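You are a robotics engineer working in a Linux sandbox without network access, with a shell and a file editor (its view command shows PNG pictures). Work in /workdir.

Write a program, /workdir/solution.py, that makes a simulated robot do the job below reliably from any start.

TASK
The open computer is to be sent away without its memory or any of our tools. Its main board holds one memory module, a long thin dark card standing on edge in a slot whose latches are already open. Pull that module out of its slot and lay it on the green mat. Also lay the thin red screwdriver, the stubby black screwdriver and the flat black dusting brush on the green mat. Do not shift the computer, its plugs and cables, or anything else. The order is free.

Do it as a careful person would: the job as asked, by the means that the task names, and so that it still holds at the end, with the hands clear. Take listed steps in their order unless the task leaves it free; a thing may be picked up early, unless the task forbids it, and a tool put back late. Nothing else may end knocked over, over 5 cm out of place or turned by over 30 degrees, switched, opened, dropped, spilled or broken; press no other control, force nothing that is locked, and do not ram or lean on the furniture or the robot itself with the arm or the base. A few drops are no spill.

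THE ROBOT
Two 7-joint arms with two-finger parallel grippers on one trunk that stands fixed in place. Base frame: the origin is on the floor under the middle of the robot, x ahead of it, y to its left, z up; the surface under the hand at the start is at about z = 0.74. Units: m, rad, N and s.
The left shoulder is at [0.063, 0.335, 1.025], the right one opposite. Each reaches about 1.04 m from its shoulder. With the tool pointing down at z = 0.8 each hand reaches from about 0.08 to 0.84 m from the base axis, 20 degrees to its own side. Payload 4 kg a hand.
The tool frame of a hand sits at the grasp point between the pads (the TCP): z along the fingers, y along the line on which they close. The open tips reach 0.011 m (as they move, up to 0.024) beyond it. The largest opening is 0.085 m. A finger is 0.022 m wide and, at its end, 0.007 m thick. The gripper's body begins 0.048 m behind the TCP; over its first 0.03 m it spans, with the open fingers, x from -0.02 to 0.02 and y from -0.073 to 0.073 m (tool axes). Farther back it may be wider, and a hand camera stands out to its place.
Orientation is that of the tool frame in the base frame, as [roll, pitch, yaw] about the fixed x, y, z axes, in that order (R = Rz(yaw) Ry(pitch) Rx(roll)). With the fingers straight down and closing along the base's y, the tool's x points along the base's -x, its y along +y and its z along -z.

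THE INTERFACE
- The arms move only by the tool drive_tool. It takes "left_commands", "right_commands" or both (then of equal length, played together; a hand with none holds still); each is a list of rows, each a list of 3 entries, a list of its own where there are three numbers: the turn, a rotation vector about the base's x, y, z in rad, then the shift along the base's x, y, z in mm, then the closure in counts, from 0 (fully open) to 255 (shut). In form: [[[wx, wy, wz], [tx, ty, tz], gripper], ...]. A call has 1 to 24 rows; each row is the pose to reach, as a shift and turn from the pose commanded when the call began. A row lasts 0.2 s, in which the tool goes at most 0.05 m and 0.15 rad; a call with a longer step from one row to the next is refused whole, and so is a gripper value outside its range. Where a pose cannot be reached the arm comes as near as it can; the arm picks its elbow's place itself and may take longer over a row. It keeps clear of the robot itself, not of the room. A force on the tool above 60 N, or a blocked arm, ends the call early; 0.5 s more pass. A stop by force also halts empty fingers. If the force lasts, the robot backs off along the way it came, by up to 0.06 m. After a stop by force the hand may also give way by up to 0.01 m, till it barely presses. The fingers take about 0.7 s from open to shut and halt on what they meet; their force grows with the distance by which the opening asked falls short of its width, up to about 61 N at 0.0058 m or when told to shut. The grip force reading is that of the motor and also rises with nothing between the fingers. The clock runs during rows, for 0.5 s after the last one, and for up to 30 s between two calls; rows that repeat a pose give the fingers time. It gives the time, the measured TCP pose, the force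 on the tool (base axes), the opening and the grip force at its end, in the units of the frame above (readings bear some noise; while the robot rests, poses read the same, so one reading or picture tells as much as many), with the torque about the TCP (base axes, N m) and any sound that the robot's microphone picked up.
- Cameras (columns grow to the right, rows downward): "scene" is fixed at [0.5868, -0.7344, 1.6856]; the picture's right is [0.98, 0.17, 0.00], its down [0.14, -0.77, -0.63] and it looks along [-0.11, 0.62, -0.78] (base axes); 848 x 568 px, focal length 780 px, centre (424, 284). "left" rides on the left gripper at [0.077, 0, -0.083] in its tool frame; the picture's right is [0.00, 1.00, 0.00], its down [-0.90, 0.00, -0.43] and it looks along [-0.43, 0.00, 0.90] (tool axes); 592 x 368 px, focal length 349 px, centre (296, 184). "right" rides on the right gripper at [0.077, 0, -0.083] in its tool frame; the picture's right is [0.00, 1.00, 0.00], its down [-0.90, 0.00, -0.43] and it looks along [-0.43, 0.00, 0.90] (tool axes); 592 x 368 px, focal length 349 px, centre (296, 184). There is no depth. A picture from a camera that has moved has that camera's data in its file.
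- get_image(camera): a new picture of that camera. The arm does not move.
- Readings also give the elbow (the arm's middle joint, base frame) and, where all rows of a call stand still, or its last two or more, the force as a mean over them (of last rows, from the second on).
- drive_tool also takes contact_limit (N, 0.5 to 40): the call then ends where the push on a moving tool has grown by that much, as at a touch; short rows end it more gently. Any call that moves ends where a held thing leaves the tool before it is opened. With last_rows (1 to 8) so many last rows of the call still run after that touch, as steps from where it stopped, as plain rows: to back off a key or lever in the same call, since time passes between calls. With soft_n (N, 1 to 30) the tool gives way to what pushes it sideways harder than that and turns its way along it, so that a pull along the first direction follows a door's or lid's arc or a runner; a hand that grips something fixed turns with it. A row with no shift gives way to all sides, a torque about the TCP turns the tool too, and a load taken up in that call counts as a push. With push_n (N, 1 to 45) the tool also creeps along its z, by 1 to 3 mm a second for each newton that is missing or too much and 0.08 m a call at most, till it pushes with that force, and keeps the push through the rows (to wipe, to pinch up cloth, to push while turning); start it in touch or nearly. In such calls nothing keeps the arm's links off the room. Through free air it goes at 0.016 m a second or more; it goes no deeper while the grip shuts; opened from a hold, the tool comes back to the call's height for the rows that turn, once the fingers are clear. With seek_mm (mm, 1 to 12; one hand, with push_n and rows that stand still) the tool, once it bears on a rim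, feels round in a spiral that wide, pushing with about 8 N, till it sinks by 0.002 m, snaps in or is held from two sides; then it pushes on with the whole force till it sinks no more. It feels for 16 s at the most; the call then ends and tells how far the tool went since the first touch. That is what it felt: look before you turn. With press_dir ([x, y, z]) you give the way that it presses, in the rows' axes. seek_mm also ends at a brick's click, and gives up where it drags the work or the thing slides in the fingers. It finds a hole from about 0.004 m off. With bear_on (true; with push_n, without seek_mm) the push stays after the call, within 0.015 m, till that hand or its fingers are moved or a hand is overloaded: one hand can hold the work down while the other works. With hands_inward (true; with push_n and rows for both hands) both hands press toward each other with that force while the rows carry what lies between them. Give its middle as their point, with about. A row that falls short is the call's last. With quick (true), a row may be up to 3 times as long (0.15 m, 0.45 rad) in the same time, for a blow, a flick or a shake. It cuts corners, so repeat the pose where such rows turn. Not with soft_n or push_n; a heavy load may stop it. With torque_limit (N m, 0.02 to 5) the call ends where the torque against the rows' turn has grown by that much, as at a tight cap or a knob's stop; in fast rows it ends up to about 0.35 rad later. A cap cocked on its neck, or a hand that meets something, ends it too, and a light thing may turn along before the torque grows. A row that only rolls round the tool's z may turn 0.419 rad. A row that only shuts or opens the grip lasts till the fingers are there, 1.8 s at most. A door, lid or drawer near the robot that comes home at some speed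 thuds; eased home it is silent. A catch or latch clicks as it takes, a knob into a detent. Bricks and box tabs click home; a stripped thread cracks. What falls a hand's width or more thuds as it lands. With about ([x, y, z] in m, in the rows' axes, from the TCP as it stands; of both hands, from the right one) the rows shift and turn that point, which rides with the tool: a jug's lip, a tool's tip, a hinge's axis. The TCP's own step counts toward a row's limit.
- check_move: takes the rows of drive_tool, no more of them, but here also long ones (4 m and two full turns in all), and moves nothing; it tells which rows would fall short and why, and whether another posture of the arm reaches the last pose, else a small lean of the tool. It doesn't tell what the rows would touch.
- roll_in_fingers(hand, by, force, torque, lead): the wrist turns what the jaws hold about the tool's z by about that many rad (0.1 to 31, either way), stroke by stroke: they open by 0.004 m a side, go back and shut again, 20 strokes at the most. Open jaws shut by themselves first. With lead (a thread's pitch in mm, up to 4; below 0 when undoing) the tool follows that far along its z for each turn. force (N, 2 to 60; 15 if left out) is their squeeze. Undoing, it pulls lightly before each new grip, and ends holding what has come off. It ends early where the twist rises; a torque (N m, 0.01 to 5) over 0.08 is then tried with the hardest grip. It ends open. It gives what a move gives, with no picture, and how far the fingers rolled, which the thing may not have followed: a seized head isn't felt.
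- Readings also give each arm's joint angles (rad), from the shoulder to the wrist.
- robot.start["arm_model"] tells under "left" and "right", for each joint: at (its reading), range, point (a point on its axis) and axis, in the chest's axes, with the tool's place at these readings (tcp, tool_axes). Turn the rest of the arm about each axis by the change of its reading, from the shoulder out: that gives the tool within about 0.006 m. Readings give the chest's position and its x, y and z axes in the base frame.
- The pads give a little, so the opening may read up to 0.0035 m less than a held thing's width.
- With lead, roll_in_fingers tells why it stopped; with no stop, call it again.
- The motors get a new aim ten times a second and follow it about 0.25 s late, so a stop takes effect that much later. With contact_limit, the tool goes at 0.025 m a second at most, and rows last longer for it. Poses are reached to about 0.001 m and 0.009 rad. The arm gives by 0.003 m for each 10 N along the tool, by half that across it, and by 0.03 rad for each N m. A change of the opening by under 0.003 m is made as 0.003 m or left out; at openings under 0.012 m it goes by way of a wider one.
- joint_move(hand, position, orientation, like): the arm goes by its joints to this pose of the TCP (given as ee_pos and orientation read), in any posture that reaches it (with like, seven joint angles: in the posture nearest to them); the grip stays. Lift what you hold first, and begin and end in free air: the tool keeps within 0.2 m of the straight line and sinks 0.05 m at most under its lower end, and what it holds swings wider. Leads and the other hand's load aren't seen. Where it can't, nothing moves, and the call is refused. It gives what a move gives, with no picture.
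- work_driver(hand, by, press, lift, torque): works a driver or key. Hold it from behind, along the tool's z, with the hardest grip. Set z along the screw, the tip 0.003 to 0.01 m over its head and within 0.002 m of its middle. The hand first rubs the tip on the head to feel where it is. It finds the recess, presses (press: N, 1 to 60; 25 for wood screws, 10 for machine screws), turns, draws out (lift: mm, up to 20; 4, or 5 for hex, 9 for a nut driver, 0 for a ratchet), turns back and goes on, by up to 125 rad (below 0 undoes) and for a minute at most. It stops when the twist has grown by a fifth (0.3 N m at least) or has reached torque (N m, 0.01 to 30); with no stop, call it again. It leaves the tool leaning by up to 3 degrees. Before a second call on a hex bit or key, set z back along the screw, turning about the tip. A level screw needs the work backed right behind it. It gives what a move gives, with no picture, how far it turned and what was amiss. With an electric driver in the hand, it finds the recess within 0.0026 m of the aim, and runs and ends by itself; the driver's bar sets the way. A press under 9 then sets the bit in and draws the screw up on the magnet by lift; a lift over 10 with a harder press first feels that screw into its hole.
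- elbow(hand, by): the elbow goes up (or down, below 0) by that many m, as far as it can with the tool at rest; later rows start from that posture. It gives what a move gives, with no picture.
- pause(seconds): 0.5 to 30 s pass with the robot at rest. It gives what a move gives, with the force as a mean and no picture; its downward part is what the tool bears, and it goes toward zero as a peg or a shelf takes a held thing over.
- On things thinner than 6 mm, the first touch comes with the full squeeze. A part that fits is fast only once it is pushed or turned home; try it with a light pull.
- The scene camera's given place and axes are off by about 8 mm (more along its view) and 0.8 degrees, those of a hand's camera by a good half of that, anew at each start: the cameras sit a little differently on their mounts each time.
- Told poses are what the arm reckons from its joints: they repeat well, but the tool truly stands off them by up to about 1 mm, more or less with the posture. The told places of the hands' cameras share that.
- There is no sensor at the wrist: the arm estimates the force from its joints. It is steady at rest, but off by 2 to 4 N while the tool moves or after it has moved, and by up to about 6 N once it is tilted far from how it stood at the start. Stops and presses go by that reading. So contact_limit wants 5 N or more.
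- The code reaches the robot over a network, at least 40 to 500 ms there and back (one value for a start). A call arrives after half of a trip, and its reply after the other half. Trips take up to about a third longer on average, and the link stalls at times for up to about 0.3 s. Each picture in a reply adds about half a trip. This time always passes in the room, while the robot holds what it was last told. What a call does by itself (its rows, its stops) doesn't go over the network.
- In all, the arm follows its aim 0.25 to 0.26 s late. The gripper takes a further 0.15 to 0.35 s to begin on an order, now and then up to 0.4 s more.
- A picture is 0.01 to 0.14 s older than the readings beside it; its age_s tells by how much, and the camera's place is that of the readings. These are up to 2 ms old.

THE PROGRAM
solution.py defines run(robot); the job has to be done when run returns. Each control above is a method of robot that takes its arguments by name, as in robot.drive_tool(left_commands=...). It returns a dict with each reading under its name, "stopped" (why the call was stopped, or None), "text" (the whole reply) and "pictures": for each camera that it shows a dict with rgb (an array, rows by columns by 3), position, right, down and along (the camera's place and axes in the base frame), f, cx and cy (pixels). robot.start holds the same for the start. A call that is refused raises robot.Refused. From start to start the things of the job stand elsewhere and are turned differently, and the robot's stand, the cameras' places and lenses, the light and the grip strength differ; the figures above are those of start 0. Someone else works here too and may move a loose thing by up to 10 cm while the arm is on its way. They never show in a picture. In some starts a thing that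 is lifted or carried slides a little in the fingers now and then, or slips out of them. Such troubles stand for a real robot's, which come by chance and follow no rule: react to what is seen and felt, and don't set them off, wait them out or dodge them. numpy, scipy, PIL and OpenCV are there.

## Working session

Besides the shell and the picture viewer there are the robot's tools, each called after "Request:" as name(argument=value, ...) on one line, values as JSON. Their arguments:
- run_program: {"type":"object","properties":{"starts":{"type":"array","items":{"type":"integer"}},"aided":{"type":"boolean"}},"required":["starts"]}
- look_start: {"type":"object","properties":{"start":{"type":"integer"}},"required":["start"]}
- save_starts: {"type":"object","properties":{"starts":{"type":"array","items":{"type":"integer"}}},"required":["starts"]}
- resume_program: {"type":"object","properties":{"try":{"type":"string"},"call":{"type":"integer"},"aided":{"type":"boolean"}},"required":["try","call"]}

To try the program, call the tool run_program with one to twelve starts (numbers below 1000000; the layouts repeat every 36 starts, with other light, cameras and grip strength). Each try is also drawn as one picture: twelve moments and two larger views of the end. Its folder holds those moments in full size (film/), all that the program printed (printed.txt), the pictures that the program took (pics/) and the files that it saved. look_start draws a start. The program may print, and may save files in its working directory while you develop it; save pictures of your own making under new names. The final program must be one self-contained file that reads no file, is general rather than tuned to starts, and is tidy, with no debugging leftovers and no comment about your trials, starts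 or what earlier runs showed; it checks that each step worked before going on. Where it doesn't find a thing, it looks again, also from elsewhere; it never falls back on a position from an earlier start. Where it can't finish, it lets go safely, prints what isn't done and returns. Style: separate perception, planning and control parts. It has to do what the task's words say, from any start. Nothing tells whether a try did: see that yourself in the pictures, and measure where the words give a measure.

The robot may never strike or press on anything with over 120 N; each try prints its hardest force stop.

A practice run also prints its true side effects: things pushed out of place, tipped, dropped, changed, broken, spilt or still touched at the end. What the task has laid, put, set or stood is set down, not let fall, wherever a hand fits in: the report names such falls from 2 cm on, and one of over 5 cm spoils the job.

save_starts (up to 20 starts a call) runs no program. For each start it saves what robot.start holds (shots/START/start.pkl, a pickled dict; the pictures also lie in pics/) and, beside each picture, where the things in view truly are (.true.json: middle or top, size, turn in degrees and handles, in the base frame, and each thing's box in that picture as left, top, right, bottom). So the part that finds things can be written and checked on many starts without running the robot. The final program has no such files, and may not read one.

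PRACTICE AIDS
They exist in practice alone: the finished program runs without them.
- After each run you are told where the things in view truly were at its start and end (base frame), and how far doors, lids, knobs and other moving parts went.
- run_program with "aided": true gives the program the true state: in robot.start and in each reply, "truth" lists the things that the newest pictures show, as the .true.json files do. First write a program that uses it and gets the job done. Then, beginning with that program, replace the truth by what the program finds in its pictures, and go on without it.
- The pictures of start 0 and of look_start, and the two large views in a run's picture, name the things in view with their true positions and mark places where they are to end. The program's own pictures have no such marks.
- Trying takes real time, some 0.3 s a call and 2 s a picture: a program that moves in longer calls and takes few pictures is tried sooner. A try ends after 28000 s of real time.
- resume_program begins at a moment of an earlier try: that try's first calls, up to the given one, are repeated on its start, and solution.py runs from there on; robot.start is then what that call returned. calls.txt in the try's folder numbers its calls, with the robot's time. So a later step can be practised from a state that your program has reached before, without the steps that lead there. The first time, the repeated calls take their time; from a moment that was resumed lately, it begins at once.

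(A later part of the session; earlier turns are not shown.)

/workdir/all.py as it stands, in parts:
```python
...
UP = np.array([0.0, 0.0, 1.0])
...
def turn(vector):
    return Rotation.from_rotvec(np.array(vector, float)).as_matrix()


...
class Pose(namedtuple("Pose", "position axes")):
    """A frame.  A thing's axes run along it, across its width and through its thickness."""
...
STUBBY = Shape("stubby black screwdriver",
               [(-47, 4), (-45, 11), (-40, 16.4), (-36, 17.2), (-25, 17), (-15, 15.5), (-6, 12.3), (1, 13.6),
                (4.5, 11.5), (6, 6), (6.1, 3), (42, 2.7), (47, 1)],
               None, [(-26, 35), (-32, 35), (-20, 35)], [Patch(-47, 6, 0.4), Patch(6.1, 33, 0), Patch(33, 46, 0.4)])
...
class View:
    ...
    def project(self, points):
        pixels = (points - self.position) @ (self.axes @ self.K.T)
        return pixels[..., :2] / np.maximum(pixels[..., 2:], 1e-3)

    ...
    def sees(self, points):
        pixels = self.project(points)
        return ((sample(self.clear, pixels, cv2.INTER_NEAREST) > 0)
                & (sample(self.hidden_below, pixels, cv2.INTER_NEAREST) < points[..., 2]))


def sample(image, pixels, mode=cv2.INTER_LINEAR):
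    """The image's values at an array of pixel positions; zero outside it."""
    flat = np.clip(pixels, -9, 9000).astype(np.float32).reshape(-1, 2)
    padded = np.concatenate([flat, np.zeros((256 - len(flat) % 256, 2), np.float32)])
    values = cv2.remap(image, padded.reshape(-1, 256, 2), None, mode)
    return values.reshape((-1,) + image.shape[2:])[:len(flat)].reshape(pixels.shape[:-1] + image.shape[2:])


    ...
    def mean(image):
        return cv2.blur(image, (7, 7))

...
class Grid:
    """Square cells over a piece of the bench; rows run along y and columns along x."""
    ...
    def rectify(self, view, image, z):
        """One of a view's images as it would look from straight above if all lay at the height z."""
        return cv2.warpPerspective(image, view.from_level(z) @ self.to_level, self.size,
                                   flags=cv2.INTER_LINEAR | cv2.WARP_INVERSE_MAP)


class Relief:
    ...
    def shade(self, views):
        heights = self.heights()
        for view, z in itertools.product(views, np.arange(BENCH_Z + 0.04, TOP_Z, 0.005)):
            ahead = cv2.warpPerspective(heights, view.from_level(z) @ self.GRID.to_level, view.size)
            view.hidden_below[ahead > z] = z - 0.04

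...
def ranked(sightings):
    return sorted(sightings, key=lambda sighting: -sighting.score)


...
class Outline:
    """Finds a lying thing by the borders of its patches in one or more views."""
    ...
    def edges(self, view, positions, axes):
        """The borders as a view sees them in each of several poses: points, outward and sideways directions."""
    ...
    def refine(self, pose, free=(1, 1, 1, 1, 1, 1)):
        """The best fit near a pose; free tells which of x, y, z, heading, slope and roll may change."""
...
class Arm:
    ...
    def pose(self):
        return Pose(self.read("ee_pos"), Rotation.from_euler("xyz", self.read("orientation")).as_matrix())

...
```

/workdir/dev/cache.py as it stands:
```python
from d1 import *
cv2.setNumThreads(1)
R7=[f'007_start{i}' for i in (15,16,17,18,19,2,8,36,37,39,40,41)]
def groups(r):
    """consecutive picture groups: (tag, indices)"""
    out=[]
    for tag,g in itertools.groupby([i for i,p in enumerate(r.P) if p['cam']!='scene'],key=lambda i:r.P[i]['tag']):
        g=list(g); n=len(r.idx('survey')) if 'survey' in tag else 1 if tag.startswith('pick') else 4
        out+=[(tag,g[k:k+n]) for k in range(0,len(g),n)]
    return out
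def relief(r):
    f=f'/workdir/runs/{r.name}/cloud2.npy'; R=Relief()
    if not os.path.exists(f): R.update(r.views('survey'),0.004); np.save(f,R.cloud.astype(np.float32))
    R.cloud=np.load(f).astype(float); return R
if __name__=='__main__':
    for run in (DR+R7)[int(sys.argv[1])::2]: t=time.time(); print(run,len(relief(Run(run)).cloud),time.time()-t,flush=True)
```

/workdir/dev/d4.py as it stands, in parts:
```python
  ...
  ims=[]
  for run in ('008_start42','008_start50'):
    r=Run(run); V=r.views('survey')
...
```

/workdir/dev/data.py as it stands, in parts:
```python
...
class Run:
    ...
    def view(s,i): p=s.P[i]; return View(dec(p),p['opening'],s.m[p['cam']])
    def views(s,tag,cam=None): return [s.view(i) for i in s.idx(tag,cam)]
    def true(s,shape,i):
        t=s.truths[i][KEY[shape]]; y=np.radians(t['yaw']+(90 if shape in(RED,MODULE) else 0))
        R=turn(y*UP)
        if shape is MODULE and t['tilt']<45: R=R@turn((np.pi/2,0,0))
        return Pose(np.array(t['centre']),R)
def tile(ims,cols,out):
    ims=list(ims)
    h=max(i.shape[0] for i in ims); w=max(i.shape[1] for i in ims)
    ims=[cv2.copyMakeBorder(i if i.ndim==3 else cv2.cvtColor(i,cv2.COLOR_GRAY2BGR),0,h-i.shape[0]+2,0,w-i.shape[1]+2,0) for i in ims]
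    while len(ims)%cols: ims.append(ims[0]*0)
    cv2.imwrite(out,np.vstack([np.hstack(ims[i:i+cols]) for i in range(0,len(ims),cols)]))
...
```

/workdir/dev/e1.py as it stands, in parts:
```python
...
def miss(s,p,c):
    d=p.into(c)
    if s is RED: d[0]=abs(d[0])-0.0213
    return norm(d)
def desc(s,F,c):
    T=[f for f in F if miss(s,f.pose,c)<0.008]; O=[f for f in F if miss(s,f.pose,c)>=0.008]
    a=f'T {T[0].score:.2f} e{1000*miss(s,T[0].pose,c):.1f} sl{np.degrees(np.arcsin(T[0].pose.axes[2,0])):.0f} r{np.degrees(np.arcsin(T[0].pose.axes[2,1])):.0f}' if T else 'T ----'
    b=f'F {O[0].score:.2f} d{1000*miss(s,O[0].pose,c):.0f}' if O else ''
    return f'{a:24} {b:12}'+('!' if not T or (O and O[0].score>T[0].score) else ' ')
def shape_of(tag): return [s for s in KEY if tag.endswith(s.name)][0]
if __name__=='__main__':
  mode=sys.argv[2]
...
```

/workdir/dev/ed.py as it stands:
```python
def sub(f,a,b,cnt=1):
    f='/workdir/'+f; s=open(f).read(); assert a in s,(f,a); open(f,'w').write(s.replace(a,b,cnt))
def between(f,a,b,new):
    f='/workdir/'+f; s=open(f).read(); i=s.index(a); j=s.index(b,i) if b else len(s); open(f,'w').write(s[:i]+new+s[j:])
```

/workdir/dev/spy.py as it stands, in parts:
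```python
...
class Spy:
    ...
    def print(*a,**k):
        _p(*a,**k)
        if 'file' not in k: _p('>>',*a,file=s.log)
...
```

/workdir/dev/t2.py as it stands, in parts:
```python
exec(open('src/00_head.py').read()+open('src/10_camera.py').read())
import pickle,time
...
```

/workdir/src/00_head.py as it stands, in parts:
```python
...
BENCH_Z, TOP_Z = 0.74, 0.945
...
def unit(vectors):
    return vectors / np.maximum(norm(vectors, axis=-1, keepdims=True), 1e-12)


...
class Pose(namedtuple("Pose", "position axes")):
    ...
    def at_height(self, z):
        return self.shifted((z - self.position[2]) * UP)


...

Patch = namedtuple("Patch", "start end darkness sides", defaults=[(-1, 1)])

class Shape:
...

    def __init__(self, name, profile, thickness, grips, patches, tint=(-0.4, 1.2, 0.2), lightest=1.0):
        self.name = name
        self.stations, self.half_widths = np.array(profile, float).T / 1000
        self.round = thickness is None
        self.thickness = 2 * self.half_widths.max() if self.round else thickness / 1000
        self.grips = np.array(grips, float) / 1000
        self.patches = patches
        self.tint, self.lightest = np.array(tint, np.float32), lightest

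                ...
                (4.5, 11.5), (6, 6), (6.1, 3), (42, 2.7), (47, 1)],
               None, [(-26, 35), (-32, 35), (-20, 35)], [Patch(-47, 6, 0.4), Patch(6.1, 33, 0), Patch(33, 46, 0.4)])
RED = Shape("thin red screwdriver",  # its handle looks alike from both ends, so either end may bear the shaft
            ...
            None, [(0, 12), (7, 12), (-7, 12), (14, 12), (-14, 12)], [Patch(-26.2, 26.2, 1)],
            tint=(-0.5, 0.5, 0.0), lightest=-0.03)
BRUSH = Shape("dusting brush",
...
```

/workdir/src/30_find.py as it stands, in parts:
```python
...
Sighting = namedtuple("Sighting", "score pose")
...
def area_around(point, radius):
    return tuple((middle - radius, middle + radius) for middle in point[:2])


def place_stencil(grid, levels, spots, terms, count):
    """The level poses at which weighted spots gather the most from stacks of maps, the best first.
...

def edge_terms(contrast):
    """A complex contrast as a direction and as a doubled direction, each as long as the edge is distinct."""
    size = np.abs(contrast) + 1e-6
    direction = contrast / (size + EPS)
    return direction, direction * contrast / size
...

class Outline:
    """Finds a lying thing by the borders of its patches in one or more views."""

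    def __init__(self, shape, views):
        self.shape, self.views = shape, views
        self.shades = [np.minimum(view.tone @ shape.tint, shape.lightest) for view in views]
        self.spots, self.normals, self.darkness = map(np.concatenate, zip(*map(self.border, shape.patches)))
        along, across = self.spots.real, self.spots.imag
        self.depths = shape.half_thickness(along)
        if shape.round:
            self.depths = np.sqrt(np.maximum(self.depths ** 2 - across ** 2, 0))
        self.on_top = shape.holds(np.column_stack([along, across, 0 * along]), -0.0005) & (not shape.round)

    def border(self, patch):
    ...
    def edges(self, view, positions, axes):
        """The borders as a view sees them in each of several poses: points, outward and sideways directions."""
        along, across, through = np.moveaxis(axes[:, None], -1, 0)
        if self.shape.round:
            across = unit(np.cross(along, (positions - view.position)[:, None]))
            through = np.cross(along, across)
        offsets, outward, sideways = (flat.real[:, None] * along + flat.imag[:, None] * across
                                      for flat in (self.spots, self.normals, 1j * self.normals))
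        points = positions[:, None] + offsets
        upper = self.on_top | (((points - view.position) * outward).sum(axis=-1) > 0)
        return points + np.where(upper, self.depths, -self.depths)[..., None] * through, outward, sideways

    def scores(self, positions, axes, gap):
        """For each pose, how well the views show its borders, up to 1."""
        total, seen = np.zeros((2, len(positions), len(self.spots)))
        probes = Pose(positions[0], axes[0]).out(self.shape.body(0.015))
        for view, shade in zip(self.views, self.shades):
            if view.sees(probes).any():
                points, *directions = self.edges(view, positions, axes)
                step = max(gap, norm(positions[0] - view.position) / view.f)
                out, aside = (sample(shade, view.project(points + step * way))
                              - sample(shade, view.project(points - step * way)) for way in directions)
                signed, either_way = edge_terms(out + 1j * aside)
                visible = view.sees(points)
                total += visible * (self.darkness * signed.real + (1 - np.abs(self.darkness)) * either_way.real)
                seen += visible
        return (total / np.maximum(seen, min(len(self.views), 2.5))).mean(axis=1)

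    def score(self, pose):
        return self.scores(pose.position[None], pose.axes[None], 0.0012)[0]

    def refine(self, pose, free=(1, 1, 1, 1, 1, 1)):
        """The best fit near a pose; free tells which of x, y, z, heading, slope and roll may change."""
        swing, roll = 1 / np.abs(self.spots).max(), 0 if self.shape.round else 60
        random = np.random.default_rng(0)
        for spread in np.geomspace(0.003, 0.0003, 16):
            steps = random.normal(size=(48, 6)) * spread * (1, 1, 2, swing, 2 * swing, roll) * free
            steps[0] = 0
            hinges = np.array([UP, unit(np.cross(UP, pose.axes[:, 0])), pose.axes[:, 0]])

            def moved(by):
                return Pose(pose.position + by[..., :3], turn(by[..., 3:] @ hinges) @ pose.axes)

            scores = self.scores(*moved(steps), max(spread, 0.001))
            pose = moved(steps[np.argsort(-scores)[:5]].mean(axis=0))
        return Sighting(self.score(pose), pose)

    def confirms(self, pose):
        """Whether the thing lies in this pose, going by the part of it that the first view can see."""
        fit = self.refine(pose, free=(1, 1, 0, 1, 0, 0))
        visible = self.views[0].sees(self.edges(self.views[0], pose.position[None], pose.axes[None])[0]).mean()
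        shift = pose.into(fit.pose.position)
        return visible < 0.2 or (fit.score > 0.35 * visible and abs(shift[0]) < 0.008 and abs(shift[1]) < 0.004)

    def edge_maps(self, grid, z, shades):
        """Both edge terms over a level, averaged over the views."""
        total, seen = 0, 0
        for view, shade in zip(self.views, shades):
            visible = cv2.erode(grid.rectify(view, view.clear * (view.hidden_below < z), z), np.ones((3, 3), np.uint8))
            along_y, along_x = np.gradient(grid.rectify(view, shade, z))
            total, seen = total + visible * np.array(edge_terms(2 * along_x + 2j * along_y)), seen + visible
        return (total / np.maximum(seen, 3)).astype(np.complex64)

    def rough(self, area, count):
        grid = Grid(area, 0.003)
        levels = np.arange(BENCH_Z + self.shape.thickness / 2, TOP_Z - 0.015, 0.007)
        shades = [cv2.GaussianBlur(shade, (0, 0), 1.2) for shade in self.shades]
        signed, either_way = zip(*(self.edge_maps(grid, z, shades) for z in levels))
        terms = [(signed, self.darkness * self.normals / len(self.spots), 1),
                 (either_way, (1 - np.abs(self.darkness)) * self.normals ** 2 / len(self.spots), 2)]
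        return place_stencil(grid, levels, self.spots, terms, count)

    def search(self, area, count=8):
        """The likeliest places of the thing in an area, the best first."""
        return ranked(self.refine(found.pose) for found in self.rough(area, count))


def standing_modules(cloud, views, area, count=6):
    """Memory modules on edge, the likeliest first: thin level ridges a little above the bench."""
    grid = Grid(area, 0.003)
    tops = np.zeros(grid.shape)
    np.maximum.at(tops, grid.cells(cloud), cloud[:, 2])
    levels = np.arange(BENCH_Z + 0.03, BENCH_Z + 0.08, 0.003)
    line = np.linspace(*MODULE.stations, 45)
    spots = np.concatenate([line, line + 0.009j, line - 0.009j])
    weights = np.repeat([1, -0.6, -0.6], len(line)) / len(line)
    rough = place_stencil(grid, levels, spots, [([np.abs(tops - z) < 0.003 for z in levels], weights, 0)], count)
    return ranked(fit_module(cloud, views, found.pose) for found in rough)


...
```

```bash
cd /workdir/dev; cat > e2.py <<'E'
from e1 import *
def overlay(o,k,pose,label='',half=0.065):
    v=o.views[k]; sh=o.shades[k]; pts,a,b=o.edges(v,pose.position[None],pose.axes[None]); d=norm(pose.position-v.position); st=max(0.0012,d/v.f)
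    out,aside=(sample(sh,v.project(pts+st*w))-sample(sh,v.project(pts-st*w)) for w in(a,b)); c=(out+1j*aside)[0]
    e=(c*c/np.abs(c).clip(1e-6)/(np.abs(c)+0.015)).real
    m=v.project(pose.position); z=190/(half*v.f/d); M=np.array([[z,0,190-z*m[0]],[0,z,190-z*m[1]]]); im=cv2.warpAffine(bgr(v),M,(380,380),flags=cv2.INTER_CUBIC)
    for p,x,s in zip(v.project(pts[0]),e,c.real): cv2.circle(im,tuple((M@[*p,1]).round().astype(int)),1,((0,255,0) if s>0 else (255,200,0)) if x>0.4 else (0,255,255) if x>0 else (0,0,255),-1)
    cv2.putText(im,label,(5,20),0,0.6,(0,255,255),2); return im
if __name__=='__main__':
  ims=[]
  for run,i in(('42',108),('42',112),('43',112),('45',112),('46',108),('47',112),('48',113),('52',108),('52',112),('55',108),('55',112),('50',108)):
    r=Run('008_start'+run); V=[r.view(j) for j in range(i,i+4)]; relief(r).shade(V); o=Outline(STUBBY,V); th=r.true(STUBBY,i+3)
    F=ranked(o.refine(Pose(th.position,turn(y*UP))) for y in np.arange(0,6.28,0.3))[0]
    ims.append(overlay(o,0,F.pose,f'{run} {F.score:.2f}'))
  tile(ims,4,'a.png')
E
python e2.py
```

```text
(no output)
```

View /workdir/dev/a.png

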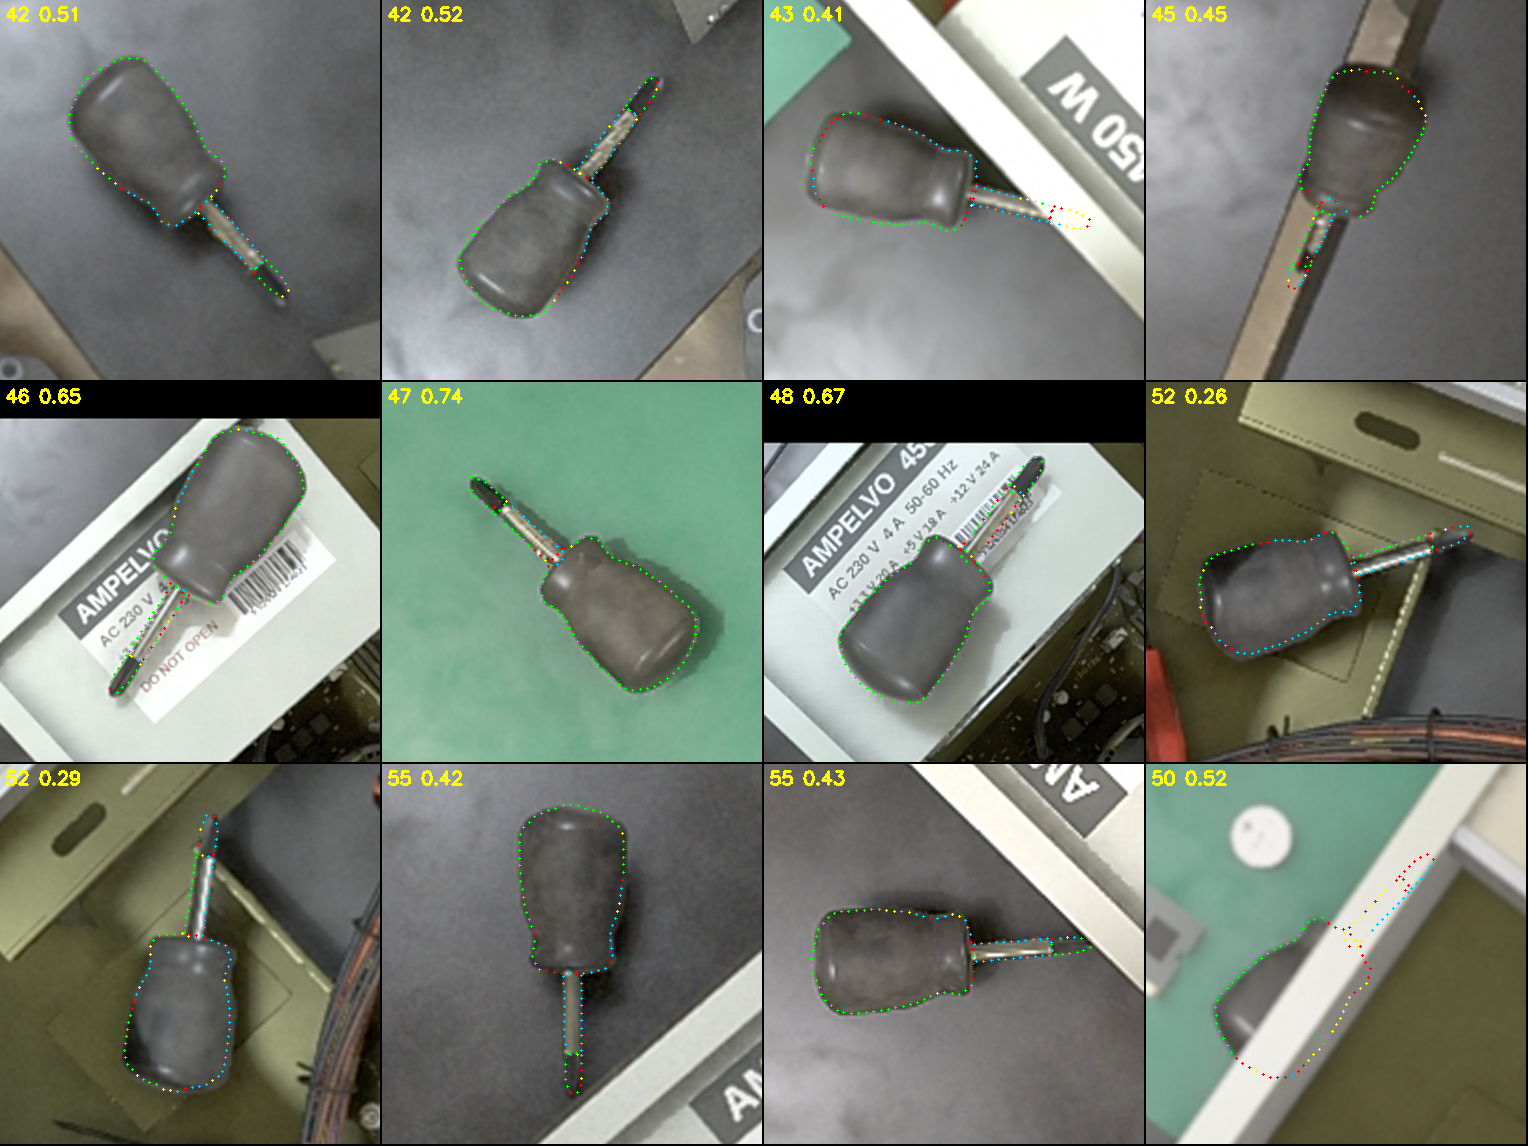

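```bash
cd /workdir/dev; python - <<'E'
from ed import *
f='src/30_find.py'
between(f,'def edge_terms','class Outline','')
sub(f,'''        self.shades = [np.minimum(view.tone @ shape.tint, shape.lightest) for view in views]
''','''        self.shades = [np.minimum(view.tone @ shape.tints.T, shape.lightest) for view in views]
''')
sub(f,'class Outline','''def edge_terms(contrasts):
    """An edge's direction and its doubled direction, as complex numbers that near size 1 as it gets distinct.

    The contrasts are complex, one for each tint; only the first tint tells the dark side from the light.
    """
    size = norm(contrasts, axis=-1) + 1e-6
    return contrasts[..., 0] / (size + 1), (contrasts ** 2).sum(axis=-1) / (size * (size + 1))


class Outline''')
sub(f,"np.gradient(grid.rectify(view, shade, z))","np.gradient(grid.rectify(view, shade, z), axis=(0, 1))")
f='src/00_head.py'
sub(f,"tint=(-0.4, 1.2, 0.2), lightest=1.0):","tints=ALL_TINTS, lightest=np.inf):")
sub(f,"self.tint, self.lightest = np.array(tint, np.float32), lightest","self.tints, self.lightest = np.array(tints, np.float32), lightest")
sub(f,"tint=(-0.5, 0.5, 0.0), lightest=-0.03","tints=[(-10, 10, 0), (0, 0, 0)], lightest=-0.6")
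sub(f,'Patch = namedtuple','ALL_TINTS = [(15, 35, 15), (-50, 50, 0), (-25, -25, 50)]\nPatch = namedtuple')
E
cat > e3.py <<'E'
from e1 import *
S=[]
for run,i in(('42',108),('42',112),('43',112),('45',112),('46',108),('47',112),('48',113),('52',108),('52',112),('55',108),('55',112),('50',108),('51',72),('44',42)):
    r=Run('008_start'+run); V=[r.view(j) for j in range(i,i+4)]; relief(r).shade(V); S.append((V,r.true(STUBBY,i+3).position,V[0].at_height(np.array([296.,170]),0.8)))
cfg=[(d,sh,l,c) for d,sh in((0,0),(0.15,-0.3)) for l,c in((1,0),(1,1),(2,1),(2,3),(1,2))]
for d,sh,l,c in cfg[int(sys.argv[1])::2]:
    STUBBY.patches=[Patch(-47,6,d),Patch(6.1,33,sh),Patch(33,46,0.4 if d else 0)]; STUBBY.tints=(np.array(ALL_TINTS)*[[l],[c],[c]]).astype(np.float32); T=[];O=[]
    for V,p,m in S:
        F=Outline(STUBBY,V).search(area_around(m,0.2)); T.append(max([f.score for f in F if miss(STUBBY,f.pose,p)<0.012]+[0])); O.append(max([f.score for f in F if miss(STUBBY,f.pose,p)>=0.012]+[0]))
    print(d,sh,l,c,(100*np.array(T)).round().astype(int),(100*np.array(O)).round().astype(int),flush=True)
E
./par e3.py | sort
```

```text
0 0 1 0 [57 59 52  0 65 60 64  0 46 53 56 52  0  0] [35 27 39 43 37 32 46 34 36 34 44 36 37 35]
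0 0 1 1 [59 61 53 42 66 73 68 51 53 53 57 53  0  0] [35 27 43 36 38 42 46 35 37 35 42 42 41 38]
0 0 1 2 [62 63 54 44 69 78 71 55 58 54 57 55  0  0] [35 27 47 32 40 46 45 42 37 37 40 47 41 42]
0 0 2 1 [63 65 57 44 69 72 68 53 54 57 61 57  0  0] [37 27 46 40 41 37 51 37 38 35 44 45 44 41]
0 0 2 3 [66 67 59 48 71 79 72 57 60 58 62 58  0  0] [37 30 50 33 41 49 51 41 41 37 44 51 44 44]
0.15 -0.3 1 0 [57 58 48  0 61 66 65  0 35 49 51 48  0 49] [27 24 33 36 36 31 35 32 30 33 35 33 34 34]
0.15 -0.3 1 1 [58 59 50  0 62 72 66 41 43 49 51 48  0 50] [28 24 37 37 36 32 35 31 30 33 34 34 33 34]
0.15 -0.3 1 2 [59 60 51 46 64 73 68 45 47 49 51 49  0 50] [29 24 39 32 36 34 35 32 31 33 35 37 34 35]
0.15 -0.3 2 1 [62 63 54  0 64 74 68 41 43 53 56 51  0 51] [32 27 40 41 38 35 37 35 32 34 35 37 37 36]
0.15 -0.3 2 3 [63 64 55  0 66 76 70 46 48 53 56 52  0 52] [32 26 42 42 38 37 38 35 33 35 36 39 36 37]
```

```bash
cd /workdir/dev; python - <<'E'
from ed import *
f='src/30_find.py'
sub(f,'''        self.spots, self.normals, self.darkness = map(np.concatenate, zip(*map(self.border, shape.patches)))
''','''        self.spots, self.normals, darkness = map(np.concatenate, zip(*map(self.border, shape.patches)))
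        doubled = self.normals ** 2
        grain = np.average(doubled.real, weights=1.001 - np.abs(darkness))  # taken out, or any stripes would fit
        self.weights = np.array([darkness, (1 - np.abs(darkness)) * (1 - grain / doubled) / (1 - grain ** 2)])
''')
sub(f,'''                signed, either_way = edge_terms(out + 1j * aside)
                visible = view.sees(points)
                total += visible * (self.darkness * signed.real + (1 - np.abs(self.darkness)) * either_way.real)
''','''                visible = view.sees(points)
                total += visible * (edge_terms(out + 1j * aside) * self.weights[:, None].conj()).real.sum(axis=0)
''')
sub(f,"return contrasts[..., 0] / (size + 1), (contrasts ** 2).sum(axis=-1) / (size * (size + 1))","return np.array([contrasts[..., 0], (contrasts ** 2).sum(axis=-1) / size]) / (size + 1)")
sub(f,"np.array(edge_terms(2 * along_x + 2j * along_y))","edge_terms(2 * along_x + 2j * along_y)")
between(f,"        signed, either_way = zip(","        return place_stencil(grid, levels, self.spots",'''        maps = np.stack([self.edge_maps(grid, z, shades) for z in levels], axis=1)
        terms = [(stack, weights * self.normals ** turns / len(self.spots), turns)
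                 for stack, weights, turns in zip(maps, self.weights, (1, 2))]
''')
sub('dev/e3.py',"((0,0),(0.15,-0.3)) for l,c in((1,0),(1,1),(2,1),(2,3),(1,2))","((0,0),(0.01,-0.3),(0.1,-0.3)) for l,c in((1,2),(0.6,1.5))")
E
./par e3.py | sort
```

```text
0 0 0.6 1.5 [56 57 47 37 66 72 70 52 55 48 52 46  0 48] [28 31 34 28 35 37 39 36 34 31 32 31 38 40]
0 0 1 2 [60 60 51  0 69 74 72 54 57 53 57 49  0 51] [31 33 37 39 37 38 41 39 35 33 35 34 41 42]
0.01 -0.3 0.6 1.5 [57 58 49 34 62 70 67 49 52 47 50 45  0 44] [27 27 35 25 32 35 34 35 33 30 29 30 34 34]
0.01 -0.3 1 2 [62 62 53 36 64 73 69 52 54 53 55 48  0 47] [30 29 31 26 34 37 38 36 35 32 32 33 36 35]
0.1 -0.3 0.6 1.5 [55 56 46 33 62 68 67 45 47 45 48 43  0 45] [26 24 28 21 31 35 36 32 30 24 27 29 29 31]
0.1 -0.3 1 2 [59 60 50 36 64 71 69 47 49 50 52 47  0 47] [29 27 30 24 33 35 38 37 31 29 30 32 31 32]
```

```bash
cd /workdir/dev; python - <<'E'
from ed import *
f='src/30_find.py'
sub(f,'''            across = unit(np.cross(along, (positions - view.position)[:, None]))
            through = np.cross(along, across)
''','''            sight = (positions - view.position)[:, None]
            across = unit(np.cross(along, sight))
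            through = np.cross(along, across)
            slant = (sight * along).sum(axis=-1) / (sight * through).sum(axis=-1)
            lean = np.clip(-slant * self.tapers, -0.85, 0.85)[..., None]
            across = np.sqrt(1 - lean ** 2) * across + lean * through
''')
sub(f,'''            self.depths = np.sqrt(np.maximum(self.depths ** 2 - across ** 2, 0))
''','''            self.depths = np.sqrt(np.maximum(self.depths ** 2 - across ** 2, 0))
            self.tapers = (self.depths < 0.0005) * self.normals.real / (self.normals.imag + 1e-9)
''')
f='src/00_head.py'
sub(f,"(-50, 50, 0), (-25, -25, 50)]","(-100, 100, 0), (-50, -50, 100)]")
sub(f,"(0, 0, 0)], lightest","(-7, 0, 7)], lightest")
sub(f,"Patch(-47, 6, 0.4), Patch(6.1, 33, 0)","Patch(-47, 6, 0), Patch(6.1, 33, -0.3)")
E
./par e1.py fallen stu,thi | sort | paste - -;  ./par e1.py survey | sort | cut -c1-58 | paste - - -
```

```text
stubby 42 108 T 0.63 e3.8 sl-2 r0      F 0.33 d41    2s	stubby 42 112 T 0.63 e4.5 sl-4 r0      F 0.32 d40    2s
stubby 43 108 T 0.53 e3.9 sl-1 r0      F 0.32 d157   1s	stubby 43 112 T 0.54 e3.5 sl-2 r0      F 0.44 d136   2s
stubby 45 108 T ----                   F 0.34 d15  ! 2s	stubby 45 112 T 0.44 e7.5 sl-0 r0      F 0.29 d224   2s
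stubby 46 108 T 0.65 e4.0 sl-4 r0      F 0.38 d42    2s	stubby 46 112 T 0.69 e1.4 sl-4 r0      F 0.37 d120   2s
stubby 47 108 T 0.73 e4.1 sl-2 r0      F 0.36 d41    2s	stubby 47 112 T 0.74 e4.2 sl-2 r0      F 0.37 d42    2s
stubby 48 113 T 0.71 e2.6 sl-3 r-0     F 0.38 d39    2s	stubby 48 117 T 0.71 e3.0 sl-4 r-0     F 0.39 d42    2s
stubby 50 108 T 0.49 e5.7 sl1 r0       F 0.35 d131   1s	stubby 50 112 T ----                   F 0.40 d180 ! 1s
stubby 52 108 T 0.53 e5.1 sl0 r0       F 0.35 d41    1s	stubby 52 112 T 0.55 e5.4 sl2 r0       F 0.32 d82    2s
stubby 55 108 T 0.53 e4.1 sl-3 r-0     F 0.32 d41    2s	stubby 55 112 T 0.57 e6.5 sl-4 r-0     F 0.34 d40    2s
thin r 42 46 T 0.57 e0.9 sl-1 r0                    0s	thin r 42 50 T 0.58 e1.6 sl0 r0                     0s
thin r 43 46 T 0.50 e1.5 sl-5 r0      F 0.22 d146   1s	thin r 43 50 T 0.51 e3.1 sl-8 r0      F 0.17 d115   1s
thin r 44 42 T 0.60 e3.5 sl1 r-0      F 0.35 d95    1s	thin r 44 46 T 0.61 e1.3 sl-5 r0      F 0.31 d97    1s
thin r 45 46 T 0.43 e6.3 sl14 r0      F 0.25 d67    1s	thin r 45 50 T 0.47 e5.2 sl13 r0      F 0.26 d63    1s
thin r 46 46 T 0.54 e4.8 sl3 r0       F 0.22 d141   1s	thin r 46 50 T ----                   F 0.54 d8   ! 1s
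thin r 47 46 T 0.59 e3.0 sl-2 r0      F 0.29 d48    1s	thin r 47 50 T 0.53 e3.2 sl-0 r0      F 0.29 d48    1s
thin r 48 46 T 0.58 e3.7 sl-5 r-0                   1s	thin r 48 50 T 0.55 e1.0 sl-2 r-0                   0s
thin r 49 42 T 0.61 e2.8 sl-9 r-0                   0s	thin r 49 46 T 0.59 e0.9 sl3 r0                     0s
thin r 50 46 T ----                   F 0.39 d17  ! 1s	thin r 50 50 T ----                   F 0.36 d37  ! 0s
thin r 51 42 T ----                   F 0.23 d185 ! 1s	thin r 51 46 T ----                   F 0.19 d181 ! 1s
thin r 52 42 T 0.52 e4.2 sl-12 r0     F 0.19 d130   1s	thin r 52 46 T 0.49 e3.4 sl11 r-0     F 0.21 d148   1s
thin r 55 46 T 0.61 e0.9 sl1 r0       F 0.27 d126   1s	thin r 55 50 T 0.61 e6.1 sl-5 r0      F 0.30 d123   1s
Still running in the background as job /tmp/bash_jobs.1000/791900b90e7c (pid 3626).
```

```bash
cd /workdir/dev; kill -- -$(cat /tmp/bash_jobs.1000/791900b90e7c/pid); cat o0 o1 | sort | paste - -
```

```text
dustin 15 0 T 0.79 e1.1 sl-0 r-1     F 0.42 d63    24s	dustin 16 0 T 0.81 e1.1 sl-1 r7      F 0.41 d348   24s
dustin 17 0 T 0.79 e1.0 sl-1 r-1     F 0.42 d405   20s	dustin 18 0 T 0.80 e1.4 sl-1 r-1     F 0.39 d389   23s
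dustin 19 0 T 0.74 e1.0 sl0 r4       F 0.42 d60    22s	dustin 2 0 T 0.80 e2.1 sl-1 r7      F 0.39 d374   22s
dustin 36 0 T 0.78 e1.3 sl-1 r-3     F 0.41 d63    20s	dustin 37 0 T 0.81 e1.7 sl-1 r2      F 0.39 d363   22s
dustin 39 0 T 0.79 e2.8 sl-1 r2      F 0.39 d354   24s	dustin 40 0 T 0.80 e1.3 sl0 r-4      F 0.40 d62    22s
dustin 41 0 T 0.81 e1.3 sl-0 r-0     F 0.39 d117   20s	dustin 42 0 T 0.73 e0.5 sl-1 r-4     F 0.40 d337   21s
dustin 43 0 T 0.76 e2.9 sl-1 r-6     F 0.39 d64    21s	dustin 44 0 T 0.82 e1.1 sl-1 r6      F 0.40 d337   21s
dustin 45 0 T 0.82 e0.5 sl-1 r-4     F 0.40 d61    22s	dustin 46 0 T 0.80 e1.9 sl-1 r-2     F 0.40 d362   22s
dustin 47 0 T 0.76 e1.7 sl-1 r-4     F 0.40 d373   23s	dustin 48 0 T 0.76 e1.4 sl-2 r2      F 0.40 d381   20s
dustin 49 0 T 0.81 e1.8 sl-1 r-1     F 0.41 d63    19s	dustin 50 0 T 0.75 e1.8 sl-1 r-4     F 0.39 d353   22s
dustin 51 0 T 0.78 e0.4 sl-0 r-4     F 0.40 d62    24s	dustin 8 0 T 0.81 e1.9 sl-1 r2      F 0.38 d64    20s
stubby 15 0 T 0.68 e2.8 sl-6 r0      F 0.41 d372   15s	stubby 16 0 T 0.59 e2.7 sl-5 r-0     F 0.41 d399   17s
stubby 17 0 T 0.58 e2.8 sl-3 r-0     F 0.41 d271   15s	stubby 18 0 T 0.54 e3.1 sl-6 r-0     F 0.41 d440   16s
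stubby 19 0 T 0.61 e3.5 sl-6 r0      F 0.39 d408   17s	stubby 2 0 T 0.65 e2.9 sl-6 r0      F 0.41 d227   16s
stubby 36 0 T 0.52 e3.4 sl-5 r-0     F 0.39 d213   16s	stubby 37 0 T 0.58 e3.4 sl-6 r-0     F 0.42 d242   15s
stubby 39 0 T 0.67 e2.7 sl-7 r0      F 0.41 d412   15s	stubby 40 0 T 0.58 e2.3 sl-6 r0      F 0.42 d400   15s
stubby 41 0 T 0.56 e6.6 sl-8 r0      F 0.45 d336   18s	stubby 42 0 T 0.68 e2.9 sl-6 r-0     F 0.39 d271   16s
stubby 43 0 T 0.57 e4.3 sl-7 r0      F 0.38 d217   17s	stubby 44 0 T 0.68 e2.5 sl-6 r0      F 0.43 d290   15s
stubby 45 0 T 0.67 e2.5 sl-6 r0      F 0.42 d413   16s	stubby 46 0 T 0.57 e4.8 sl-4 r0      F 0.39 d311   17s
stubby 47 0 T 0.60 e2.8 sl-5 r0      F 0.41 d429   15s	stubby 48 0 T 0.53 e4.6 sl-5 r0      F 0.42 d389   15s
stubby 49 0 T 0.64 e2.9 sl-6 r0      F 0.40 d303   16s	stubby 8 0 T 0.65 e2.5 sl-6 r0      F 0.44 d290   15s
thin r 15 0 T 0.58 e1.9 sl0 r0       F 0.21 d94    11s	thin r 16 0 T 0.58 e2.7 sl-0 r-0     F 0.20 d93    12s
thin r 17 0 T 0.58 e1.9 sl-2 r-0     F 0.20 d98    12s	thin r 18 0 T 0.58 e0.7 sl1 r0       F 0.21 d95    11s
thin r 19 0 T 0.57 e1.8 sl2 r0       F 0.22 d94    12s	thin r 2 0 T 0.58 e1.4 sl1 r0       F 0.21 d95    12s
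thin r 36 0 T 0.58 e2.2 sl-3 r0      F 0.22 d96    12s	thin r 37 0 T 0.57 e1.9 sl-0 r-0     F 0.24 d94    12s
thin r 39 0 T 0.58 e2.2 sl-0 r0      F 0.21 d96    11s	thin r 40 0 T 0.57 e3.1 sl-1 r0      F 0.22 d94    12s
thin r 41 0 T 0.56 e1.5 sl2 r0       F 0.23 d96    14s	thin r 42 0 T 0.57 e1.2 sl-1 r0      F 0.21 d88    13s
thin r 43 0 T 0.56 e1.0 sl-1 r0      F 0.17 d88    13s	thin r 44 0 T 0.58 e2.2 sl-2 r0      F 0.25 d95    13s
thin r 45 0 T 0.58 e2.0 sl1 r0       F 0.21 d94    13s	thin r 46 0 T 0.57 e1.7 sl0 r-0      F 0.20 d96    13s
thin r 47 0 T 0.57 e1.7 sl0 r0       F 0.19 d92    13s	thin r 48 0 T 0.54 e1.8 sl1 r-0      F 0.23 d97    12s
thin r 49 0 T 0.57 e2.5 sl-2 r-0     F 0.22 d94    12s	thin r 8 0 T 0.55 e0.8 sl1 r0       F 0.26 d96    12s
```

```bash
cd /workdir/dev; python - <<'E'
from ed import *
f='src/30_find.py'
between(f,'def edge_terms','class Outline','''def edge_terms(view, shade, points, ahead, aside):
    """The direction of an edge at each point and its doubled direction, which is the same from either side.

    Both are complex numbers in the axes of the two steps, and near size 1 as the edge gets distinct.
    """
    first, second = (sample(shade, view.project(points + step)) - sample(shade, view.project(points - step))
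                     for step in (ahead, aside))
    contrasts = np.moveaxis(first + 1j * second, -1, 0)
    size = np.sqrt(sum(np.abs(contrasts) ** 2)) + 1e-6
    return np.array([contrasts[0], sum(contrasts ** 2) / size]) / (size + 1)


''')
between(f,'                points, *directions','                seen += visible','''                points, outward, sideways = self.edges(view, positions, axes)
                step = max(gap, norm(positions[0] - view.position) / view.f)
                terms = edge_terms(view, shade, points, step * outward, step * sideways)
                visible = view.sees(points)
                total += visible * (terms * self.weights[:, None].conj()).real.sum(axis=0)
''')
between(f,'    def refine','    def confirms','''    def refine(self, pose, free=(1, 1, 1, 1, 1, 1)):
        """The best fit near a pose; free tells which of x, y, depth, heading, slope and roll may change."""
        swing, roll = 1 / np.abs(self.spots).max(), 0 if self.shape.round else 50
        sight = unit(sum(unit(pose.position - view.position) * (0.01 + view.sees(pose.position)) for view in self.views))
        shifts = np.array([(1, 0, 0), (0, 1, 0), sight])
        random = np.random.default_rng(0)
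        for flat, deep in np.geomspace((0.003, 0.005), (0.0001, 0.0008), 20):
            steps = random.normal(size=(24, 6)) * (flat, flat, deep, flat * swing, deep * swing, deep * roll) * free
            steps = np.concatenate([np.zeros((1, 6)), steps, -steps])
            hinges = np.array([UP, unit(np.cross(UP, pose.axes[:, 0])), pose.axes[:, 0]])

            def moved(by):
                return Pose(pose.position + by[..., :3] @ shifts, turn(by[..., 3:] @ hinges) @ pose.axes)

            scores = self.scores(*moved(steps), max(flat, 0.001))
            pose = moved(steps[np.argsort(-scores)[:5]].mean(axis=0))
        return Sighting(self.score(pose), pose)

''')
between(f,'    def edge_maps','def standing_modules','''    def edge_maps(self, grid, levels):
        """Both edge terms over a grid at each level, averaged over the views."""
        total = np.zeros((len(levels),) + grid.shape + (4,), np.float32)
        seen = np.zeros(total.shape[:3], np.float32)
        for view, shade in zip(self.views, self.shades):
            points = view.at_height(np.indices(view.size).T, levels.mean())
            terms = edge_terms(view, cv2.GaussianBlur(shade, (0, 0), 1.2), points, *grid.cell * np.eye(3)[:2])
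            parts = cv2.merge([*terms.real, *terms.imag])
            for k, z in enumerate(levels):
                visible = grid.rectify(view, view.clear * (view.hidden_below < z), z)
                cv2.accumulate(grid.rectify(view, parts, z), total[k], visible)
                seen[k] += visible
        return np.moveaxis(total[..., :2] + 1j * total[..., 2:], -1, 0) / np.maximum(seen, 3)

    def search(self, area, count=8):
        """The likeliest places of the thing in an area, the best first."""
        grid = Grid(area, 0.003)
        levels = np.arange(BENCH_Z + self.shape.thickness / 2, TOP_Z - 0.015, 0.007)
        terms = [(maps, weights * self.normals ** turns / len(self.spots), turns)
                 for maps, weights, turns in zip(self.edge_maps(grid, levels), self.weights, (1, 2))]
        return ranked(self.refine(rough.pose) for rough in place_stencil(grid, levels, self.spots, terms, count))


''')
sub('src/00_head.py',"(-7, 0, 7)], lightest","(0, -10, 10)], lightest")
sub('dev/e1.py',"e{1000*miss(s,T[0].pose,c):.1f} ","e{1000*miss(s,T[0].pose,c):.1f} z{1000*(T[0].pose.position-c)[2]:.1f} ")
sub('dev/e1.py',"{a:24}","{a:29}")
sub('dev/e1.py',"<0.008","<0.01");sub('dev/e1.py',">=0.008",">=0.01")
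E
./par e1.py fallen thi,mem,stu | sort | paste - -
```

```text
memory 42 76 T 0.72 e1.3 z-1.3 sl6 r-7     F 0.31 d167   6s	memory 42 80 T 0.75 e1.0 z-0.9 sl6 r-7     F 0.42 d42    6s
memory 43 76 T 0.45 e1.4 z0.3 sl-3 r22     F 0.45 d16  ! 5s	memory 43 80 T 0.64 e0.8 z-0.7 sl-1 r-42   F 0.30 d31    5s
memory 47 76 T ----                        F 0.26 d25  ! 5s	memory 47 80 T ----                        F 0.30 d162 ! 5s
memory 48 76 T ----                        F 0.77 d55  ! 6s	memory 48 80 T ----                        F 0.75 d53  ! 5s
memory 49 72 T 0.50 e1.8 z-1.5 sl-2 r-5    F 0.60 d212 ! 5s	memory 49 76 T 0.50 e1.5 z-1.1 sl-2 r-10   F 0.62 d213 ! 6s
memory 50 76 T ----                        F 0.24 d46  ! 5s	memory 50 80 T ----                        F 0.27 d162 ! 6s
memory 51 72 T 0.71 e1.3 z0.7 sl1 r-6      F 0.35 d42    5s	memory 51 76 T 0.68 e1.9 z-1.7 sl0 r-5     F 0.33 d42    5s
memory 52 76 T 0.69 e2.5 z-2.0 sl-1 r-29   F 0.39 d27    5s	memory 52 80 T 0.70 e2.6 z-2.6 sl0 r-29    F 0.43 d29    5s
memory 55 76 T ----                        F 0.23 d26  ! 5s	memory 55 80 T ----                        F 0.29 d163 ! 5s
stubby 42 108 T 0.63 e3.9 z1.4 sl-2 r0      F 0.33 d41    2s	stubby 42 112 T 0.63 e4.3 z1.8 sl-4 r-0     F 0.32 d41    2s
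stubby 43 108 T 0.54 e3.9 z-0.4 sl-3 r0     F 0.33 d157   2s	stubby 43 112 T 0.54 e3.2 z1.2 sl-3 r-0     F 0.38 d138   2s
stubby 45 108 T 0.36 e4.8 z4.7 sl-6 r0      F 0.27 d41    2s	stubby 45 112 T 0.48 e6.2 z6.2 sl-7 r0      F 0.30 d40    2s
stubby 46 108 T 0.66 e4.4 z-3.9 sl-4 r0     F 0.38 d42    2s	stubby 46 112 T 0.69 e1.5 z-1.1 sl-4 r0     F 0.37 d41    2s
stubby 47 108 T 0.73 e4.2 z4.1 sl-3 r0      F 0.40 d189   2s	stubby 47 112 T 0.74 e4.0 z3.6 sl-1 r0      F 0.38 d40    2s
stubby 48 113 T 0.71 e2.8 z-2.3 sl-3 r0     F 0.40 d197   2s	stubby 48 117 T 0.72 e2.8 z-1.9 sl-5 r0     F 0.39 d41    2s
stubby 50 108 T 0.49 e6.6 z-6.2 sl-3 r-0    F 0.38 d156   2s	stubby 50 112 T 0.44 e0.9 z0.6 sl6 r-0      F 0.40 d170   2s
stubby 52 108 T 0.53 e4.7 z3.2 sl-1 r-0     F 0.36 d158   2s	stubby 52 112 T 0.55 e5.6 z4.0 sl2 r-0      F 0.35 d41    2s
stubby 55 108 T 0.54 e3.9 z2.3 sl-2 r0      F 0.31 d164   2s	stubby 55 112 T 0.57 e6.0 z5.4 sl-4 r-0     F 0.31 d40    2s
thin r 42 46 T 0.68 e1.3 z0.5 sl2 r-0                    1s	thin r 42 50 T 0.70 e3.7 z1.5 sl6 r0                     1s
thin r 43 46 T 0.54 e2.3 z-0.6 sl-8 r0     F 0.26 d117   1s	thin r 43 50 T 0.55 e3.1 z-0.1 sl-8 r0     F 0.20 d125   1s
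thin r 44 42 T 0.71 e3.2 z3.8 sl2 r0       F 0.41 d95    2s	thin r 44 46 T 0.74 e2.0 z3.1 sl-3 r-0     F 0.33 d97    1s
thin r 45 46 T 0.49 e6.6 z0.6 sl16 r0      F 0.30 d67    1s	thin r 45 50 T 0.53 e5.7 z1.2 sl12 r0      F 0.31 d64    1s
thin r 46 46 T 0.63 e4.5 z3.7 sl-1 r-0     F 0.26 d151   1s	thin r 46 50 T 0.63 e7.2 z5.8 sl3 r0       F 0.32 d144   1s
thin r 47 46 T 0.70 e2.8 z1.9 sl-1 r0      F 0.33 d64    2s	thin r 47 50 T 0.62 e4.1 z3.2 sl2 r0       F 0.31 d47    1s
thin r 48 46 T 0.69 e2.5 z0.5 sl-3 r-0                   1s	thin r 48 50 T 0.66 e1.9 z1.4 sl1 r-0                    1s
thin r 49 42 T 0.73 e3.2 z-0.2 sl-9 r0     F 0.05 d193   1s	thin r 49 46 T 0.72 e3.4 z-0.1 sl9 r0                    1s
thin r 50 46 T ----                        F 0.46 d17  ! 1s	thin r 50 50 T ----                        F 0.42 d37  ! 1s
thin r 51 42 T ----                        F 0.26 d186 ! 1s	thin r 51 46 T ----                        F 0.22 d182 ! 1s
thin r 52 42 T 0.55 e4.1 z-0.1 sl-11 r0    F 0.18 d123   1s	thin r 52 46 T 0.53 e3.4 z1.3 sl12 r0      F 0.23 d123   1s
thin r 55 46 T 0.72 e2.2 z1.0 sl3 r0       F 0.30 d123   1s	thin r 55 50 T 0.72 e6.0 z4.1 sl-4 r0      F 0.35 d123   1s
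```

```bash
cd /workdir/dev; ./par e1.py resurvey | sort | paste - -
```

```text
dustin 42 122 T 0.75 e1.2 z-0.0 sl-1 r12    F 0.39 d501   17s	dustin 43 126 T 0.74 e2.4 z-1.6 sl0 r3      F 0.40 d377   17s
dustin 44 114 T 0.63 e1.2 z0.3 sl-3 r0      F 0.41 d399   17s	dustin 45 126 T 0.83 e1.4 z-0.1 sl-1 r-3    F 0.41 d338   17s
dustin 46 126 T 0.67 e2.8 z-2.3 sl-2 r1     F 0.41 d418   18s	dustin 47 126 T ----                        F 0.41 d378 ! 20s
dustin 48 127 T 0.76 e2.3 z-0.2 sl-1 r3     F 0.39 d382   19s	dustin 49 114 T 0.82 e2.1 z0.8 sl-1 r17     F 0.41 d64    19s
dustin 50 132 T 0.71 e0.7 z-0.6 sl-1 r-4    F 0.39 d63    18s	dustin 51 114 T 0.76 e1.8 z-0.8 sl-0 r12    F 0.39 d340   21s
dustin 52 122 T 0.76 e2.1 z-1.2 sl-2 r6     F 0.37 d376   19s	dustin 55 126 T 0.77 e1.6 z1.0 sl1 r18      F 0.37 d62    18s
memory 42 58 T 0.72 e1.4 z-1.4 sl6 r-7     F 0.75 d236 ! 23s	memory 43 58 T 0.58 e2.2 z-1.7 sl-1 r-37   F 0.72 d326 ! 22s
memory 47 58 T ----                        F 0.75 d326 ! 22s	memory 48 58 T ----                        F 0.64 d54  ! 26s
memory 49 54 T 0.50 e1.6 z-0.5 sl-2 r-4    F 0.67 d212 ! 24s	memory 50 58 T ----                        F 0.74 d327 ! 22s
memory 51 54 T 0.61 e2.1 z-1.8 sl1 r-1     F 0.73 d325 ! 20s	memory 52 58 T 0.61 e3.1 z-0.8 sl-1 r-28   F 0.70 d323 ! 22s
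memory 55 58 T ----                        F 0.73 d326 ! 20s	stubby 42 90 T 0.52 e4.7 z2.4 sl-5 r0      F 0.39 d286   11s
stubby 43 90 T 0.55 e3.4 z1.2 sl-1 r-0     F 0.38 d303   11s	stubby 45 90 T ----                        F 0.42 d517 ! 11s
stubby 46 90 T 0.56 e5.7 z-5.5 sl-4 r0     F 0.39 d311   11s	stubby 47 90 T 0.66 e3.7 z3.6 sl-2 r0      F 0.41 d209   12s
stubby 48 95 T 0.62 e3.2 z-3.1 sl-7 r0     F 0.42 d417   12s	stubby 50 90 T 0.48 e2.6 z-2.5 sl-3 r-0    F 0.45 d179   11s
stubby 52 90 T 0.55 e6.4 z1.9 sl-1 r0      F 0.38 d147   13s	stubby 55 90 T 0.45 e7.4 z6.4 sl0 r0       F 0.43 d394   13s
thin r 42 28 T 0.67 e1.0 z0.7 sl1 r-0      F 0.24 d312   9s	thin r 43 28 T 0.46 e1.6 z-0.6 sl-6 r0     F 0.20 d143   8s
thin r 44 24 T 0.68 e1.9 z2.5 sl2 r0       F 0.30 d96    8s	thin r 45 28 T 0.53 e5.2 z1.3 sl10 r0      F 0.20 d74    8s
thin r 46 28 T 0.50 e1.8 z1.6 sl2 r-0      F 0.18 d150   8s	thin r 47 28 T 0.64 e3.1 z2.1 sl1 r0       F 0.25 d64    8s
thin r 48 28 T 0.60 e1.8 z1.0 sl-1 r-0     F 0.20 d313   9s	thin r 49 24 T 0.70 e1.7 z0.2 sl-4 r0      F 0.25 d271   9s
thin r 50 28 T 0.52 e3.0 z3.4 sl-2 r0      F 0.21 d575   8s	thin r 51 24 T ----                        F 0.20 d188 ! 8s
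thin r 52 24 T 0.46 e4.7 z-2.9 sl14 r0     F 0.22 d121   8s	thin r 55 28 T 0.63 e3.7 z2.5 sl-3 r-0     F 0.23 d132   9s
```

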